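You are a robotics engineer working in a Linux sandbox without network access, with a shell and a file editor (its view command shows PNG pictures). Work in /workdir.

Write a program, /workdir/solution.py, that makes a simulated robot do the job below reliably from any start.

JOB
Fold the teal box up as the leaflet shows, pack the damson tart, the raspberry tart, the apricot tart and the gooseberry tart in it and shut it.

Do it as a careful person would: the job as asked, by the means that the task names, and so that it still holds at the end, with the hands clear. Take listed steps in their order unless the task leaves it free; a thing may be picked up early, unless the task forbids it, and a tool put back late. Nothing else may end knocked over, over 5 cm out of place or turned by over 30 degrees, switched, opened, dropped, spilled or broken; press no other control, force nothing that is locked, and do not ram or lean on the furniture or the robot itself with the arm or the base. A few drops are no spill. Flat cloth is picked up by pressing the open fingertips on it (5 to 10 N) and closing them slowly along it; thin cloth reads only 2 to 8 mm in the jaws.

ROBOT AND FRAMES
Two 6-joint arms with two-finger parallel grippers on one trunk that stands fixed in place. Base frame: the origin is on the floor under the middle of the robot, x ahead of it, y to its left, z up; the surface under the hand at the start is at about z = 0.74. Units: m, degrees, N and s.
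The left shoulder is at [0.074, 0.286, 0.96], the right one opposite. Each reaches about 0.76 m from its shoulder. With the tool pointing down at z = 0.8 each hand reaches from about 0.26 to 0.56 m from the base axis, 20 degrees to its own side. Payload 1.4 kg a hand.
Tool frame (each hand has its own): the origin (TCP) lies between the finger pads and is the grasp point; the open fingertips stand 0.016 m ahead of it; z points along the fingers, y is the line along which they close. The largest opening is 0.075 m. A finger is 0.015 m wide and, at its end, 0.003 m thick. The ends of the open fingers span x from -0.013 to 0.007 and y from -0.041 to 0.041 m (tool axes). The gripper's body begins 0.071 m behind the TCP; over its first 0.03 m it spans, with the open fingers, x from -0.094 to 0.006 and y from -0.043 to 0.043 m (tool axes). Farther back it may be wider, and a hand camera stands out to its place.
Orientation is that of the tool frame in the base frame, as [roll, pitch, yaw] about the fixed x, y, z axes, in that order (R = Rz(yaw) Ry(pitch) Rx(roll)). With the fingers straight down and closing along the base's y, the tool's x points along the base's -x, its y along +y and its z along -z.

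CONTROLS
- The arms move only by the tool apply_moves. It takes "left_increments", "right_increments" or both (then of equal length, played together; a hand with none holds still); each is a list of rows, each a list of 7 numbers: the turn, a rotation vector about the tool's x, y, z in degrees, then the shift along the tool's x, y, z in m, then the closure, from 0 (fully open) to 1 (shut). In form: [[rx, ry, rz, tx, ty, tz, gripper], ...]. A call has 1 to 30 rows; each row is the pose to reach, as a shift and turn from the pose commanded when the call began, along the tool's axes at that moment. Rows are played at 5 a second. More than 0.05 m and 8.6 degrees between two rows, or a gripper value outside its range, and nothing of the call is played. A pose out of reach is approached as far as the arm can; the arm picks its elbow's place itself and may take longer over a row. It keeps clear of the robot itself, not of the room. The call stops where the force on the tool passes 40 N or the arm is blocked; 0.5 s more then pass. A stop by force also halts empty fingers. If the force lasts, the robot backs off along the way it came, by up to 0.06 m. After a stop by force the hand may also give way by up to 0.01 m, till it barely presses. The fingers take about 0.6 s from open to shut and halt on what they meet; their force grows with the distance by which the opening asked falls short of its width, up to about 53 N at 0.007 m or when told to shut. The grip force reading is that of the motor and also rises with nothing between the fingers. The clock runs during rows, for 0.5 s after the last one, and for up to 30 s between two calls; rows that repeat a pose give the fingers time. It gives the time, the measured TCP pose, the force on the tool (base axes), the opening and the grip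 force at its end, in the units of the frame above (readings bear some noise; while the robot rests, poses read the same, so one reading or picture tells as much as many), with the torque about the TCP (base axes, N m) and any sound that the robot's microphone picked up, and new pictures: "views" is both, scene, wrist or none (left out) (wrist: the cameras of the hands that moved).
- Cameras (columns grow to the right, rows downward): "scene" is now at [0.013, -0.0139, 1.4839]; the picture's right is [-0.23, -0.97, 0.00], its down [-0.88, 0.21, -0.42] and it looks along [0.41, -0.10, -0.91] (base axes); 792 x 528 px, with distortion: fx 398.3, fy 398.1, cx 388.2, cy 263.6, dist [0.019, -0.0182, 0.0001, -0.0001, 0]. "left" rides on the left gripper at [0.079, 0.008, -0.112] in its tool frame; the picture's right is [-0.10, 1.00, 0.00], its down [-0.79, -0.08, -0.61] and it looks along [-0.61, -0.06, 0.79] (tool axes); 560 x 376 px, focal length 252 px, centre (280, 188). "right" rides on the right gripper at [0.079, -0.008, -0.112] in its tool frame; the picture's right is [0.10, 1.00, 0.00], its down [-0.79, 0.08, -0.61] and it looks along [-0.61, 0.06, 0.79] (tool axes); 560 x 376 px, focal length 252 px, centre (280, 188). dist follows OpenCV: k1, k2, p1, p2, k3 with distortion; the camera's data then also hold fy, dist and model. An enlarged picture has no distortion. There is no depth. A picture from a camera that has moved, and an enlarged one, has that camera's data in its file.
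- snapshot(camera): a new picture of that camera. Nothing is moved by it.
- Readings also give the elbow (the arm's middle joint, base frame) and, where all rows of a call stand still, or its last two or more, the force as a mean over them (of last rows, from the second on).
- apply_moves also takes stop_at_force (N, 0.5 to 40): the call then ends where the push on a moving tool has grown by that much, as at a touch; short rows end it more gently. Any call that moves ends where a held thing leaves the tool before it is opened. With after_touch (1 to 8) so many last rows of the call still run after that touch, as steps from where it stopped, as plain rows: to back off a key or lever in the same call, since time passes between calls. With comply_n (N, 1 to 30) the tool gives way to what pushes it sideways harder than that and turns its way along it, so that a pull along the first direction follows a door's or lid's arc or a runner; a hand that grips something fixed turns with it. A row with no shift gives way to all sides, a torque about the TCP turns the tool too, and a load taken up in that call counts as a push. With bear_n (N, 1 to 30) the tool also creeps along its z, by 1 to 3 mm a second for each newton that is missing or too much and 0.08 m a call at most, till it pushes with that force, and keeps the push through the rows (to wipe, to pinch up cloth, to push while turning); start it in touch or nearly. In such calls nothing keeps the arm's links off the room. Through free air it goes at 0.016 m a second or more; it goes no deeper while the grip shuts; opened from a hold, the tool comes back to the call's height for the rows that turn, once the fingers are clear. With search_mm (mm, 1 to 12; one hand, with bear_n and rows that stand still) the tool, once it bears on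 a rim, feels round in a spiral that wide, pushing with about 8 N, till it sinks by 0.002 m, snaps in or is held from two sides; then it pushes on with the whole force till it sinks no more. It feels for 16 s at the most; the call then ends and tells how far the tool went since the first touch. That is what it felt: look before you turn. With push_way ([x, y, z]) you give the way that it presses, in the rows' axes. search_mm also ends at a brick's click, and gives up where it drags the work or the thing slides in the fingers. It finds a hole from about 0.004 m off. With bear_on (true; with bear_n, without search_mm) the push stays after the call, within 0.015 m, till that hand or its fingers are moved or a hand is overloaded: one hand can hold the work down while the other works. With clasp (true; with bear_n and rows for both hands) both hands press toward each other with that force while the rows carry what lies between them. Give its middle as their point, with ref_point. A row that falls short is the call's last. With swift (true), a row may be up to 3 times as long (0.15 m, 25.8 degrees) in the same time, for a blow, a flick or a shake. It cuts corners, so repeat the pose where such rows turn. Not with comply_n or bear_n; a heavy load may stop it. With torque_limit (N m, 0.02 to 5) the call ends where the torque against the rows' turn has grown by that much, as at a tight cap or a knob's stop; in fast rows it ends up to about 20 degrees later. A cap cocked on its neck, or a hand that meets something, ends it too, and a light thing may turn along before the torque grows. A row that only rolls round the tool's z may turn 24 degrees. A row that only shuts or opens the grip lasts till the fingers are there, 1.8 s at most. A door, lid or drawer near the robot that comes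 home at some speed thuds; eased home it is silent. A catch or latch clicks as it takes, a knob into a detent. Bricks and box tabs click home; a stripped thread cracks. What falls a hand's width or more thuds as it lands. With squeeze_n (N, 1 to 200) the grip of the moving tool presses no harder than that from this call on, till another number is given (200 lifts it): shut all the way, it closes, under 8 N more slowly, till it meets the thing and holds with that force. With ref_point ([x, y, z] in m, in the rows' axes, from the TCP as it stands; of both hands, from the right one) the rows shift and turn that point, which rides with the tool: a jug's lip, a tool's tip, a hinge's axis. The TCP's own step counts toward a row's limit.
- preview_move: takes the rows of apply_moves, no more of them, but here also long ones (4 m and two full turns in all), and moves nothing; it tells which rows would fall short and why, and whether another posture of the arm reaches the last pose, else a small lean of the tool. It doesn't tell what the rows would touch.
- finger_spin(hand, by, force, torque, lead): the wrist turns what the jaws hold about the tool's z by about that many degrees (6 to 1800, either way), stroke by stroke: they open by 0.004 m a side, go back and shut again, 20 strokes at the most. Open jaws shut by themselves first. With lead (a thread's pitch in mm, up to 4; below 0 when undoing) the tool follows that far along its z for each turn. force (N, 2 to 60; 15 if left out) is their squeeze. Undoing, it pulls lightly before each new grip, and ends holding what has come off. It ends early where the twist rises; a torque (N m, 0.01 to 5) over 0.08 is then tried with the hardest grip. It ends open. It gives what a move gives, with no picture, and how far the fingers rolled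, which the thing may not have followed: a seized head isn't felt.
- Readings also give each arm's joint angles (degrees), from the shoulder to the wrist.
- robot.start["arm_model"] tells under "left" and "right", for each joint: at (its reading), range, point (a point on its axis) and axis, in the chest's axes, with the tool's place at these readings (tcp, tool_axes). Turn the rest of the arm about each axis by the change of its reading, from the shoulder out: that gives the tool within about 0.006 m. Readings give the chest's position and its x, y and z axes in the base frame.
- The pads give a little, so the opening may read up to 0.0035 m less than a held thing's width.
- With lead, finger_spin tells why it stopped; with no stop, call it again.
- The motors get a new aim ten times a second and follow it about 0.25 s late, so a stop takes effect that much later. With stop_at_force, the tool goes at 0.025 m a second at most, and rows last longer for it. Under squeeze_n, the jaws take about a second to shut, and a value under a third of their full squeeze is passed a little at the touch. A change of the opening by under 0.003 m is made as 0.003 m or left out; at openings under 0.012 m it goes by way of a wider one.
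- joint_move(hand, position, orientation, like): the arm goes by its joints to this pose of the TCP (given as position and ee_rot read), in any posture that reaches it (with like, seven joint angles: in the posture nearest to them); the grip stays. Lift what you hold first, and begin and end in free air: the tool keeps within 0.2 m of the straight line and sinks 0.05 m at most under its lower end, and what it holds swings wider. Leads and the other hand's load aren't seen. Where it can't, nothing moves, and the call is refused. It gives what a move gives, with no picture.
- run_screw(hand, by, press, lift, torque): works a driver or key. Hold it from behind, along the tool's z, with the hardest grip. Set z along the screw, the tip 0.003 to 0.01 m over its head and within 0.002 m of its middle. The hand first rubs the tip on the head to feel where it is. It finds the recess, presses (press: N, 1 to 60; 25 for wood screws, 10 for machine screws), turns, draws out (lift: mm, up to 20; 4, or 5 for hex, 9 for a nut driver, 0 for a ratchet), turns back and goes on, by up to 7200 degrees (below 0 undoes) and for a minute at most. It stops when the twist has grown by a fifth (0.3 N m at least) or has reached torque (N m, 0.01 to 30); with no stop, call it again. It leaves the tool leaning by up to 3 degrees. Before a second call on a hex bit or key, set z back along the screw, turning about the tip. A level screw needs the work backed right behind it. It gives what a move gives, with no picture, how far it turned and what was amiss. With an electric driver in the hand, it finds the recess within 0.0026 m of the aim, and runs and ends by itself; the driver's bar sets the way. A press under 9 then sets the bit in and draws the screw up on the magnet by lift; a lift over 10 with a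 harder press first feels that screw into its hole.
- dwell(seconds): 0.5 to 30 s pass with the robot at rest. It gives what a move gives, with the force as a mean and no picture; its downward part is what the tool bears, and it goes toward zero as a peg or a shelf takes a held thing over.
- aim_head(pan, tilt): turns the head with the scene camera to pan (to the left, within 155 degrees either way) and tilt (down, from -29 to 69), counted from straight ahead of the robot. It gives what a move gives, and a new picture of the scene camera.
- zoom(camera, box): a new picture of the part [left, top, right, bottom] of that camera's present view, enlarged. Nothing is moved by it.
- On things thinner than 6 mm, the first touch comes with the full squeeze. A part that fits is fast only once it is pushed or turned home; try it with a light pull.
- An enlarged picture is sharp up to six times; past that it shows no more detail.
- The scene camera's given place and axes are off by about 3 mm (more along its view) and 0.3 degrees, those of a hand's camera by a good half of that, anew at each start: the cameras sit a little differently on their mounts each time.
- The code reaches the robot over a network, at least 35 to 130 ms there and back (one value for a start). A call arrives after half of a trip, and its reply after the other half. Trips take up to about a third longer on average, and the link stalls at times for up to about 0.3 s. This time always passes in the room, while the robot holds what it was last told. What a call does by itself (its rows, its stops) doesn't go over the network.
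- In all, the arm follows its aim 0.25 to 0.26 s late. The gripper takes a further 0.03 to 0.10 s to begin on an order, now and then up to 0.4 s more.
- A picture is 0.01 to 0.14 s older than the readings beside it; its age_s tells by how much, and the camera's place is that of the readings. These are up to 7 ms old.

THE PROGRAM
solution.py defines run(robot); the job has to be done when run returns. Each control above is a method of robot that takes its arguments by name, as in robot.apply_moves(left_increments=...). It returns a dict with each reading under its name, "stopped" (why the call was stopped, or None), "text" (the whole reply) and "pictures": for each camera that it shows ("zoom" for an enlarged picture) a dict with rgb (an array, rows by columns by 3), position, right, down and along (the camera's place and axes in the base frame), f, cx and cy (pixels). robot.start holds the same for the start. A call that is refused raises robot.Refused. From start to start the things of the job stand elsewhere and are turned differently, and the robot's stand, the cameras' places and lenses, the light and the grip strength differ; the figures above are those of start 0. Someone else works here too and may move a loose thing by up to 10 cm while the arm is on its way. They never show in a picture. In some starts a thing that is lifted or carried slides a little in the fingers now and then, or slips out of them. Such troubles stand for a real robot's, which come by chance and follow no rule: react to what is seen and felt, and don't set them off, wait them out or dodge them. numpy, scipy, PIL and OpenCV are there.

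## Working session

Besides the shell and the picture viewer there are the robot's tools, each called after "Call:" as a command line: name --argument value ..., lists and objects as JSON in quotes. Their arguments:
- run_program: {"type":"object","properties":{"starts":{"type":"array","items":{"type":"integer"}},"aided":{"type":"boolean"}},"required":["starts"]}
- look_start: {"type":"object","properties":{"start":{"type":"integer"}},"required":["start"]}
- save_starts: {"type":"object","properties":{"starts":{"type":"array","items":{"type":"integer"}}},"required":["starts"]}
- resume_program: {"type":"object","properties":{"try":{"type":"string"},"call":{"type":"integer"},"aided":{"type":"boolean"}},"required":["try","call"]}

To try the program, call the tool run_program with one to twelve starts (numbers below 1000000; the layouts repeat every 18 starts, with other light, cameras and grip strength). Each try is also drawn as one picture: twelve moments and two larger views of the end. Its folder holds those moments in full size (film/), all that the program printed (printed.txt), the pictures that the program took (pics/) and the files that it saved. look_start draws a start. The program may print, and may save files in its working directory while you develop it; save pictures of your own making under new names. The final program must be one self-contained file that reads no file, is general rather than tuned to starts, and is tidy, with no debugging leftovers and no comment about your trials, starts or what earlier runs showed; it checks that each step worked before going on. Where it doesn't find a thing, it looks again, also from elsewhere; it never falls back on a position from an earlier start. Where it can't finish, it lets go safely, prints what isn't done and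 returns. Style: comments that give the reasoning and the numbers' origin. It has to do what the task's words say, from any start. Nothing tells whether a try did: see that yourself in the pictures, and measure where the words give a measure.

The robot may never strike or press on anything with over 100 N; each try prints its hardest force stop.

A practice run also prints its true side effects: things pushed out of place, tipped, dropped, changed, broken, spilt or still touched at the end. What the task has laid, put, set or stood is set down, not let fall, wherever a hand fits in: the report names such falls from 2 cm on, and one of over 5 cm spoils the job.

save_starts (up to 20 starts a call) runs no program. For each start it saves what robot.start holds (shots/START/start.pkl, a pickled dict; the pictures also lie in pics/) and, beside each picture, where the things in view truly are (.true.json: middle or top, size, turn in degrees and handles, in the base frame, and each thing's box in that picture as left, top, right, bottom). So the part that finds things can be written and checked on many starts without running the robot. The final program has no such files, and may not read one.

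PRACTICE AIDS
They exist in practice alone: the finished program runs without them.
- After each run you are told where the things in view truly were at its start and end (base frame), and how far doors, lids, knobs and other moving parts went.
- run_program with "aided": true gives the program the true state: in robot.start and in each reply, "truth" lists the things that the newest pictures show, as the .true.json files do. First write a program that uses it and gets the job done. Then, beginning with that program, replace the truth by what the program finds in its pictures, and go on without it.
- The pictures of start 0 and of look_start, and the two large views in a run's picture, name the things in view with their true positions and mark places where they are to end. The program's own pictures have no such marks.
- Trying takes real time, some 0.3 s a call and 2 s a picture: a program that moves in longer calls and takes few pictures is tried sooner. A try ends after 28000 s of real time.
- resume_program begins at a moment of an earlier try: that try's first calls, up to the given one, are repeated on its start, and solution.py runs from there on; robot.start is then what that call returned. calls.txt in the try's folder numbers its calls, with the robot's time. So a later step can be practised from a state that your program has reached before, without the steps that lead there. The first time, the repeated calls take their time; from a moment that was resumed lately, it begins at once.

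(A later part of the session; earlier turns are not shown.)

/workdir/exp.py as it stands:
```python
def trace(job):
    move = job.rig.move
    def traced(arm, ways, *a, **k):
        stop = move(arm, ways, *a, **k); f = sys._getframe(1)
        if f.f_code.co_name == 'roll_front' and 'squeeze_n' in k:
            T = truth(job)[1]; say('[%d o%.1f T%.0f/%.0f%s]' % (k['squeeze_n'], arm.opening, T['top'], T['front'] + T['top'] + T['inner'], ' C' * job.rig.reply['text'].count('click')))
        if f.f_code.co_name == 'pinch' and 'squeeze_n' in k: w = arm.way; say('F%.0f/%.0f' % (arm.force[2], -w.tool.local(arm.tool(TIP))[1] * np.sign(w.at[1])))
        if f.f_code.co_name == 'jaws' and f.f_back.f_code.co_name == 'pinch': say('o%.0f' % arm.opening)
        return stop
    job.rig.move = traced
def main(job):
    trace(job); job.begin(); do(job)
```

```bash
cd /workdir && ls && wc -l core.py model.py sight.py paths.py steps.py main.py dev.py exp.py && cat tools/p.sh && cat tools/build.sh
```

```text
collect.py
core.py
dev.py
exp.py
exp0.py
exp_lift.py
exp_pinch.py
keep
lib0.py
lib1.py
log.pkl
main.py
model.py
paths.py
pics
runs
shots
sight.py
solution.py
start0
steps.py
tools
vis.py
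   448 core.py
   113 model.py
   429 sight.py
   434 paths.py
   512 steps.py
    14 main.py
   120 dev.py
    12 exp.py
  2082 total
# printed text of the newest run (or of runs/$1*), one line a step; FROM=regex starts at that step
for n in ${@:-$(ls /workdir/runs | tail -1 | cut -c1-3)}; do for d in /workdir/runs/${n}*/; do case $n in *start*) [ $(basename $d) = $n ] || continue;; esac; echo "--- $(basename $d)"; sed '/^END calls/q' $d/printed.txt | grep -v '^$' | python3 -c "
import sys,re,os
out=''
for l in sys.stdin:
    l=l.rstrip()[:200]; l=re.sub(r'^(raising|turning|rolling|loosening|folding|packing|shutting|learning) the [a-z ]*: ','!! ',l); out+=('\n'+l) if l.startswith(('==','    ','END','FAILED','Trace')) else ' '+l.strip()
out=re.sub(r'== (packing the|rolling the|raising the|learning the|shutting the) (\w+)( tart| wall over| wall| arm)?',r'== \2',out).replace('== ','')
m=re.search('^'+os.environ.get('FROM','sideL'),out,re.M); print(out[m.start() if m else 0:])"; done; done
# usage: build.sh [RUN CALL]
cd /workdir && python3 - "$@" <<'P'
import sys,glob,pickle
t='\nSTATE = None\n'
if len(sys.argv)>2:
    S=pickle.load(open(glob.glob('runs/%s%s'%(sys.argv[1],'' if 'start' in sys.argv[1] else '*'))[0]+'/states.pkl','rb')); t='\nSTATE = %r\nCALL = %s\n'%(S[int(sys.argv[2])],sys.argv[2])
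s=''.join(open(f).read() for f in 'core.py model.py sight.py paths.py steps.py dev.py exp.py'.split())+t
open('solution.py','w').write(s); exec(s)
P
Run 057/058 (start 25): fingertip drag works (lag 34mm). Pinch with g12 failed to yield crease, g16 ok -> try lateral push ff. Hand-cam probe: tip x exact under load (readings show -10), real tip ~1.7mm lower than TIP.
tools/build.sh [RUN CALL] embeds state for resume; tools/p.sh prints last run.
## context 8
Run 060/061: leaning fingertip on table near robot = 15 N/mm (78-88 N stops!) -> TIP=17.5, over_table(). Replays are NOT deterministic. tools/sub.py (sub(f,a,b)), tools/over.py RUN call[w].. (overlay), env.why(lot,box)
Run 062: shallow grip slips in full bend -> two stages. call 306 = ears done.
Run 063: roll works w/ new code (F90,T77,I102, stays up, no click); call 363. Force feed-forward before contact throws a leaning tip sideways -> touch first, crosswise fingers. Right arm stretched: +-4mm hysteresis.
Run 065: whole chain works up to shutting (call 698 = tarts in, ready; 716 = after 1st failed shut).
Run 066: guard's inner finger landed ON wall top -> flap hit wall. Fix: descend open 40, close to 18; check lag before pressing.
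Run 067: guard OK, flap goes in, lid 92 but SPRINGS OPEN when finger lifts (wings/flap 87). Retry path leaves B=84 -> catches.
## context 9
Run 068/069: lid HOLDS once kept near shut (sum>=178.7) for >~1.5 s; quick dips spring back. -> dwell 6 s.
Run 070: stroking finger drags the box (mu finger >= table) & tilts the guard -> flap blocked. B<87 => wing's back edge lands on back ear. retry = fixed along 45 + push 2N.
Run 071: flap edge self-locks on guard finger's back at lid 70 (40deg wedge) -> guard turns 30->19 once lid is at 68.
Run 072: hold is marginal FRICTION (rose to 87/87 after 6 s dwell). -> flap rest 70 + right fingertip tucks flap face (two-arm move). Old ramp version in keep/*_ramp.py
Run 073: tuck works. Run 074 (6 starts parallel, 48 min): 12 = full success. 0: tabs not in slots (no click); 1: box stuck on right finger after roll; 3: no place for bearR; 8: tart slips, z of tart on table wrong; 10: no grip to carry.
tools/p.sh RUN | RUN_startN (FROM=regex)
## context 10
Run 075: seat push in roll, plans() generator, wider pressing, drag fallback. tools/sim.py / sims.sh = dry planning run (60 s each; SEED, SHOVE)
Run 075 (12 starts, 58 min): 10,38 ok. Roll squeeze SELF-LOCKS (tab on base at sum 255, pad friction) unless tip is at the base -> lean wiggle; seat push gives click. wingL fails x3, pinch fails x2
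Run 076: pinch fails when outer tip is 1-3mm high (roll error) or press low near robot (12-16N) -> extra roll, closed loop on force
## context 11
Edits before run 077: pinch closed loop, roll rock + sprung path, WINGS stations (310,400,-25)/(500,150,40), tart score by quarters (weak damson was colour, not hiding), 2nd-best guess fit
```

```bash
cd /workdir && cat core.py
```

```text
import contextlib
import functools
import itertools
import re

import cv2
import numpy as np
from scipy.optimize import least_squares
from scipy.spatial import cKDTree
from scipy.spatial.distance import cdist
from scipy.spatial.transform import Rotation

# Lengths are in mm, angles in degrees and forces in N, except at the robot's interface.
EX, EY, EZ = np.eye(3)
TABLE = 740.0


class Failed(Exception):
    """A step that could not be brought off."""


def vec(*v):
    return np.array(v, float)


def unit(v):
    return np.asarray(v, float) / np.linalg.norm(v)


def cross(a, b):
    return vec(a[1] * b[2] - a[2] * b[1], a[2] * b[0] - a[0] * b[2], a[0] * b[1] - a[1] * b[0])


def sin(a):
    return np.sin(a * (np.pi / 180))


def cos(a):
    return np.cos(a * (np.pi / 180))


def atan2(y, x):
    return np.degrees(np.arctan2(y, x))


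def wrap(a):
    return (a + 180) % 360 - 180


def turn(rotvec):
    return cv2.Rodrigues(np.radians(np.asarray(rotvec, float)))[0]


def rotvec(R):
    return np.degrees(Rotation.from_matrix(R).as_rotvec())


def axes(z, x):
    """The orientation whose z is as given and whose x is as near to the given one as can be."""
    z = unit(z)
    x = unit(np.asarray(x, float) - z * np.dot(x, z))
    return np.stack([x, cross(z, x), z], 1)


class Frame:
    """A place and an orientation."""

    def __init__(self, p=(0, 0, 0), R=np.eye(3)):
        self.p, self.R = np.array(p, float), R

    def __call__(self, points):
        return np.asarray(points, float) @ self.R.T + self.p

    def __mul__(self, other):
        return Frame(self(other.p), self.R @ other.R)

    def __add__(self, shift):
        return Frame(self.p + shift, self.R)

    def local(self, points):
        return (np.asarray(points, float) - self.p) @ self.R

    def inverse(self):
        return Frame(-self.p @ self.R, self.R.T)

    def toward(self, other, t):
        return Frame(self.p + t * (other.p - self.p), self.R @ turn(t * rotvec(self.R.T @ other.R)))

    @property
    def yaw(self):
        return atan2(self.R[1, 0], self.R[0, 0])


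def level(x, y, z, yaw):
    return Frame((x, y, z), turn(yaw * EZ))


def placed(point, R, tool_point):
    """The tool's pose that has orientation R and one of its points at a given place."""
    return Frame(np.asarray(point, float) - R @ np.asarray(tool_point, float), R)


# ---------------------------------------------------------------- arms

# Link lengths and joint ranges follow from robot.start["arm_model"]. The joints are base yaw,
# shoulder, elbow, wrist pitch, wrist yaw and roll.
UPPER_ARM, FOREARM, ELBOW_BEND, WRIST_LINK = 264.0, 252.3, 13.76, 74.0
WRIST_TO_TCP = vec(44.0, 0, 166.3)
JOINT_LOW, JOINT_HIGH = vec(-148, -88, 2, -88, 2, -118), vec(173, 118, 175, 88, 178, 118)
# N mm a radian, from how far each joint gives under a known push, the links' own flex included.
JOINT_STIFFNESS = vec(160, 250, 250, 21.5, 11.7, 10.8) * 1000
FULL_OPENING = 75.0
TIP = vec(0, 0, 17.5)  # the fingers touch 1.5 mm ahead of where they are seen to end


def fingertip(side, opening):
    """The middle of one finger's end, on the pad's side, in tool axes."""
    return TIP + EY * side * opening / 2


def lowest_corner(pitch):
    """Where the shut fingers touch a level face, with the hand leaning to its camera's side by pitch."""
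    return TIP + 5 * np.sign(pitch) * EX


def forward(side, q):
    """The tool's pose at joint angles q, with a point on each joint's axis and that axis."""
    out = vec(cos(-side * q[0]), sin(-side * q[0]), 0)
    across = cross(EZ, out)

    def rising(angle):
        return cos(angle) * out + sin(angle) * EZ

    foot = vec(60, 300 * side, 960)
    shoulder = foot + 20 * out
    elbow = shoulder + UPPER_ARM * rising(90 - q[1])
    pitch = elbow + FOREARM * rising(90 - q[1] - q[2] + ELBOW_BEND)
    link = rising(90 - q[1] - q[2] - q[3])
    wrist = pitch + WRIST_LINK * link
    z = link * cos(q[4] - 90) + across * side * sin(q[4] - 90)
    x = rising(-q[1] - q[2] - q[3])
    x = x * cos(q[5]) - side * cross(z, x) * sin(q[5])
    R = np.stack([x, cross(z, x), z], 1)
    return (Frame(wrist + R @ WRIST_TO_TCP, R), np.array([foot, shoulder, elbow, pitch, wrist, wrist]),
            np.array([-side * EZ, across, across, across, side * cross(link, across), -side * z]))


def inverse(side, tool):
    """The joint angles (elbow up) for a pose or a stack of poses; nan where the arm is too short or too long."""
    wrist = tool.p - tool.R @ WRIST_TO_TCP - vec(60, 300 * side, 960)
    yaw = atan2(wrist[..., 1], wrist[..., 0])

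    def out(v):
        return cos(yaw) * v[..., 0] + sin(yaw) * v[..., 1]

    x, y, z = (tool.R[..., i] for i in range(3))
    dip = atan2(-z[..., 2], out(z))
    r, h = out(wrist) - WRIST_LINK * cos(dip) - 20, wrist[..., 2] + WRIST_LINK * sin(dip)
    span = np.hypot(r, h)
    span = np.where((span > 50) & (span < UPPER_ARM + FOREARM - 2), span, np.nan)
    upper = atan2(h, r) + np.degrees(np.arccos((UPPER_ARM ** 2 + span ** 2 - FOREARM ** 2) / (2 * UPPER_ARM * span)))
    fore = atan2(h - UPPER_ARM * sin(upper), r - UPPER_ARM * cos(upper))
    aside = np.degrees(np.arcsin(np.clip(cos(yaw) * z[..., 1] - sin(yaw) * z[..., 0], -1, 1)))
    roll = atan2(sin(dip) * out(y) + cos(dip) * y[..., 2], -sin(dip) * out(x) - cos(dip) * x[..., 2])
    return np.stack([-side * yaw, 90 - upper, upper - fore + ELBOW_BEND, dip + fore - ELBOW_BEND,
                     90 + side * aside, -side * roll], -1)


def hand_gap(points, opening):
    """How far points, in tool axes, are from the hand; below zero within it."""
    x, y, z = points[:, 0], np.abs(points[:, 1]), points[:, 2]
    thick = np.interp(z, (-50, -12, 16), (23, 6.8, 2.2))
    flare = np.interp(z, (-54, -42, -26, 16), (-97, -60, -42, -5.5))
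    finger = np.max([z - 16, -58 - z, x - 6, 0.73 * (flare - x), opening / 2 - y, y - opening / 2 - thick], 0)
    body = np.max([z + 56, -210 - z, x - 8, -97 - x, y - 45], 0)
    camera = np.max([z + 103, -140 - z, x - 104, -x, y - 22], 0)
    return np.minimum(np.minimum(finger, body), camera)


def hand_outline(opening):
    """The hand's corners in tool axes, apart from the fingers' ends."""
    fingers = [(x, s * (opening / 2 + thick), z) for s in (1, -1)
               for x, z, thick in ((6, -12, 7), (-30, -12, 7), (6, -50, 23), (-60, -42, 20))]
    body = [(x, s * 45, z) for s in (1, -1) for x, z in ((8, -58), (-97, -54), (8, -200), (-97, -200))]
    camera = [(104, s * 22, z) for s in (1, -1) for z in (-103, -137)]
    return np.array(fingers + body + camera, float)


def hand_skin():
    grid = np.mgrid[-95:104:16.5, -42:43:14, -205:17:17].reshape(3, -1).T
    gap = hand_gap(grid, 0)
    return grid[(gap < 2) & (gap > -14)]


HAND_SKIN, FOREARM_RADIUS = hand_skin(), 40.0


def forearm(side, q):
    """Points along the middle of the forearm and the wrist."""
    joints = forward(side, q)[1]
    return np.vstack([np.linspace(joints[2], joints[3], 7), joints[4]])


def body_gap(points):
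    """How far points are from the room that the robot keeps free round its stand and its shoulders."""
    x, y, z = points[:, 0], np.abs(points[:, 1]), points[:, 2]
    return min(np.max([x - 172, y - 440, z - 878], 0).min(), np.max([x - 128, y - 345, z - 985], 0).min())


class Way:
    """A point of a path: the tool's true pose, the opening, the force that a point of the tool exerts, and
    where the box has been taken by then."""

    def __init__(self, tool, opening=None, force=(0, 0, 0), at=TIP, box=Frame()):
        self.tool, self.opening, self.box = tool, opening, box
        self.force, self.at = np.array(force, float), np.array(at, float)

    def on(self, box):
        """From the box's frame to the robot's."""
        return Way(box * self.tool, self.opening, box.R @ self.force, self.at, box * self.box)

    def toward(self, other, t):
        return Way(self.tool.toward(other.tool, t), self.opening + t * (other.opening - self.opening),
                   self.force + t * (other.force - self.force), self.at + t * (other.at - self.at))


def thinned(ways):
    """A path without the points that all but repeat the one before."""
    kept = ways[-1:]
    for way in ways[-2::-1]:
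        change = way.tool.inverse() * kept[0].tool
        if np.linalg.norm(change.p) > 8 or np.linalg.norm(rotvec(change.R)) > 2:
            kept.insert(0, way)
    return kept


# What the readings don't show. The links bend by so many degrees for each metre of the hand's lever about
# a joint. The rest differs from start to start: the offsets of the six joints, the shift and the lean of the
# arm's foot, and the shift of the tool. All are from the hands' cameras' places over the blank.
SAG = vec(0, 1.5, 0, 7.3, 8.2, 4)
USUAL_ERROR = vec(0, 0, 0, 0, 0, 0, 0, 0, 0, 0, -0.9, 1.3, 0, 0.4)
ERROR_SPREAD = vec(1, 1, 1, 3, 3, 3, 10, 5, 4, 0.3, 0.3, 0.8, 0.8, 0.8)


def torques(side, q, point, force):
    """What a force at a point of the tool takes from each joint."""
    tool, points, directions = forward(side, q)
    return (directions * np.cross(tool(point) - points, force)).sum(1)


def sag(side, q):
    return SAG * torques(side, q, (-30, 0, -110), -EZ) / 1000


class Arm:
    """One arm: what its readings truly mean, and what it has been told last."""

    def __init__(self, name, reply):
        self.name, self.side = name, 1 if name == "left" else -1
        self.mount, self.calibrated, self.parked = None, False, False
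        self.correct(USUAL_ERROR)
        self.take(reply)
        self.way = Way(self.tool, self.opening)
        self.settle()

    def correct(self, error):
        foot, lean = vec(60, 300 * self.side, 960), turn((*error[9:11], 0))
        self.error, self.foot = error, Frame(foot + error[6:9] - lean @ foot, lean)

    def take(self, reply):
        turned = Rotation.from_euler("xyz", reply[self.name + "_ee_rot"], degrees=True).as_matrix()
        self.read = Frame(vec(*reply[self.name + "_position"]) * 1000, turned)
        self.q = np.delete(vec(*reply[self.name + "_joint angles"]), 2)
        fine = inverse(self.side, self.read)  # the pose is given more finely than the angles
        if np.abs(fine - self.q).max() < 3:
            self.q = fine
        self.tool = self.true(self.q)
        self.bulk = self.tool(HAND_SKIN), forearm(self.side, self.q + self.error[:6])
        self.opening = reply[self.name + "_opening"] * 1000
        self.grip = reply[self.name + "_gripper_force"]
        self.force = vec(*reply[self.name + "_force"])

    def settle(self):
        """Go on from where the arm stands, as the robot does after a stop."""
        self.told, self.way = self.read, Way(self.tool, self.way.opening)

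    def pose(self, angles):
        """The tool's pose at the true angles of the joints."""
        return self.foot * forward(self.side, angles)[0] * Frame(self.error[11:])

    def true(self, q):
        """The tool's pose at the angles that are read."""
        return self.pose(q + self.error[:6] + sag(self.side, q + self.error[:6]))

    def joints(self, way):
        """The true angles to aim at. The joints are springs, so a force is got by aiming beyond the pose."""
        angles = inverse(self.side, self.foot.inverse() * (way.tool + way.tool.R @ -self.error[11:]))
        if way.force.any():
            angles = angles + np.degrees(torques(self.side, angles, way.at, way.force) / JOINT_STIFFNESS)
        return angles

    def bulk_at(self, tool):
        """Points on the hand, and along the middle of the forearm."""
        return tool(HAND_SKIN), forearm(self.side, self.joints(Way(tool)))

    def order(self, way):
        """The pose to tell the robot."""
        angles = self.joints(way)
        if np.isnan(angles).any():
            raise Failed("a pose is out of the %s arm's reach" % self.name)
        return forward(self.side, angles - sag(self.side, angles) - self.error[:6])[0]

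    def margin(self, way):
        """The room, in degrees, to a joint's stop or to the straight elbow."""
        q = self.joints(way) - self.error[:6]
        room = np.minimum(np.minimum(q - JOINT_LOW, JOINT_HIGH - q).min(-1), (q[..., 2] - ELBOW_BEND - 12) / 2)
        return np.where(np.isnan(room), -90.0, room)

    def rows(self, ways, step):
        """The path cut into rows of at most step mm; a repeated way is a row that stands still."""
        rows, last = [], self.way
        for way in ways:
            way = Way(way.tool, last.opening if way.opening is None else way.opening, way.force, way.at)
            a, b = self.order(last), self.order(way)
            # Three mm count as a degree; the robot takes 8.6 degrees a row at the most.
            count = max(np.linalg.norm(b.p - a.p) / step, np.linalg.norm(rotvec(a.R.T @ b.R)) / min(7, step / 3), 1)
            count = int(np.ceil(count - 1e-6))
            rows += [last.toward(way, (i + 1) / count) for i in range(count)]
            last = way
        return rows

    def tell(self, ways):
        """One row for each way, as the robot takes them."""
        start, rows = self.told.inverse(), []
        for self.way, self.told in [(way, self.order(way)) for way in ways]:
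            change, closure = start * self.told, np.clip(1 - self.way.opening / FULL_OPENING, 0, 1)
            rows.append([float(v) for v in (*rotvec(change.R), *change.p / 1000, closure)])
        return {self.name + "_increments": rows}


class Rig:
    """The robot, moved along paths of true poses."""

    def __init__(self, robot):
        self.robot, self.reply = robot, robot.start
        self.left, self.right = Arm("left", robot.start), Arm("right", robot.start)
        self.clicks = 0

    def take(self, reply):
        self.reply = reply
        self.left.take(reply)
        self.right.take(reply)
        self.clicks += reply["text"].lower().count("click")

    def move(self, arm, ways, step=25, holding=False, **options):
        """Play a path at step mm a row (a fifth of a second). Tells why it stopped, if it met something."""
        rows = arm.rows(ways, step)
        while rows:
            self.take(self.robot.apply_moves(**arm.tell(rows[:30]), views="none", **options))
            stop, played = self.reply["stopped"], 30
            if stop:
                played = int(row[1]) if (row := re.search(r"row (\d+)", stop)) else 1
                arm.way = rows[:played][-1]
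                arm.settle()
                if "left the tool" not in stop:
                    return stop
                if holding:  # else it was only card that sprang off the fingers, and the path goes on
                    raise Failed("the %s hand lost its hold" % arm.name)
            rows = rows[played:]
        return None

    def together(self, left, right):
        """Play two paths at once, a way of each to a row."""
        self.take(self.robot.apply_moves(**self.left.tell(left), **self.right.tell(right), views="none"))
        if self.reply["stopped"]:
            self.left.settle()
            self.right.settle()
            raise Failed("the hands met something")

    def sync(self, arm):
        """Rows count from the pose that the robot was told last; only a move by the joints names it outright."""
        told = arm.order(arm.way)
        angles = Rotation.from_matrix(told.R).as_euler("xyz", degrees=True)
        self.take(self.robot.joint_move(hand=arm.name, position=(told.p / 1000).tolist(), orientation=angles.tolist(),
                                        like=np.insert(arm.q, 2, 0).tolist()))
        arm.told = told

    def zoom(self, camera, low, high):
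        return self.robot.zoom(camera=camera, box=[int(round(v)) for v in (*low, *high)])["pictures"]["zoom"]

    def wait(self, seconds):
        self.take(self.robot.dwell(seconds=seconds))

    def jaws(self, arm, opening, rows=3, **options):
        way = Way(arm.way.tool, opening, arm.way.force, arm.way.at)
        return self.move(arm, [way] * rows, **options)

    def clearance(self, arm, tool, opening, points, other=None):
        """The room between an arm at a pose and the table, the robot itself, some points and the other arm's bulk."""
        skin, limb = other or (self.right if arm is self.left else self.left).bulk
        mine = forearm(arm.side, arm.joints(Way(tool)))
        corners = tool(hand_outline(opening))
        room = min(corners[:, 2].min() - TABLE, body_gap(corners), body_gap(mine) - FOREARM_RADIUS + 10)
        for things, radius in ((points, 0), (skin, 12), (limb, FOREARM_RADIUS)):
            if len(things):
                room = min(room, hand_gap(tool.local(things), opening).min() - radius,
                           cdist(mine, things).min() - radius - FOREARM_RADIUS)
        return room

    def travel(self, arm, tool, opening, points):
        """Up, across by the joints and down to a pose, just so high that the table and the points are missed."""
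        def raised(pose, height):
            """Straight up as far as the wrist allows, and the rest with the shoulder."""
            for rise in np.arange(height, -1, -10):
                if rise < 10 or arm.margin(Way(pose + rise * EZ)) > 2:
                    q = arm.joints(Way(pose + rise * EZ))
                    return [arm.joints(Way(pose)), q, q - vec(0, (height - rise) / 5, 0, 0, 0, 0)]

        def line(a, b):
            count = int(np.abs((b - a) * vec(1.5, 1.5, 1.5, 1, 1, 1)).max() / 4) + 1
            return [arm.pose(a + t * (b - a)) for t in np.arange(1, count + 1) / count]

        def room(poses, openings):
            return min(self.clearance(arm, pose, wide, points) for pose in poses for wide in openings)

        start, before = arm.way.tool, arm.way.opening
        if np.isnan(arm.joints(Way(start)) + arm.joints(Way(tool))).any():
            raise Failed("a pose is out of the %s arm's reach" % arm.name)
        paths = []
        for height in (40, 70, 100, 140, 180, 230, 280, 340):
            up, down = (raised(pose, max(TABLE + height - pose(TIP)[2], 0)) for pose in (start, tool))
            rising, across = line(*up[:2]) + line(*up[1:]), line(up[2], down[2])
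            sinking = line(down[2], down[1]) + line(down[1], down[0])
            # The ends may be as close to things as they have to be; between them the hand keeps 20 mm off.
            spare = min(room(rising, [before]) - min(room([start], [before]) - 2, 8),
                        room(sinking, [opening]) - min(room([tool], [opening]) - 2, 8),
                        room(across, [FULL_OPENING]) - 20, min(pose(TIP)[2] for pose in across) - TABLE - 35)
            paths.append((spare, [Way(pose, before) for pose in rising] + [Way(pose, opening) for pose in across + sinking]))
            if spare >= 0:
                break
        spare, ways = max(paths, key=lambda path: path[0])
        if spare < -12:
            raise Failed("the %s arm finds no free way" % arm.name)
        if self.move(arm, thinned(ways), step=40):
            raise Failed("the %s arm met something on its way" % arm.name)
        astray = arm.told.inverse() * arm.read
        if np.linalg.norm(astray.p) > 8 or np.linalg.norm(rotvec(astray.R)) > 3:
            self.sync(arm)
```

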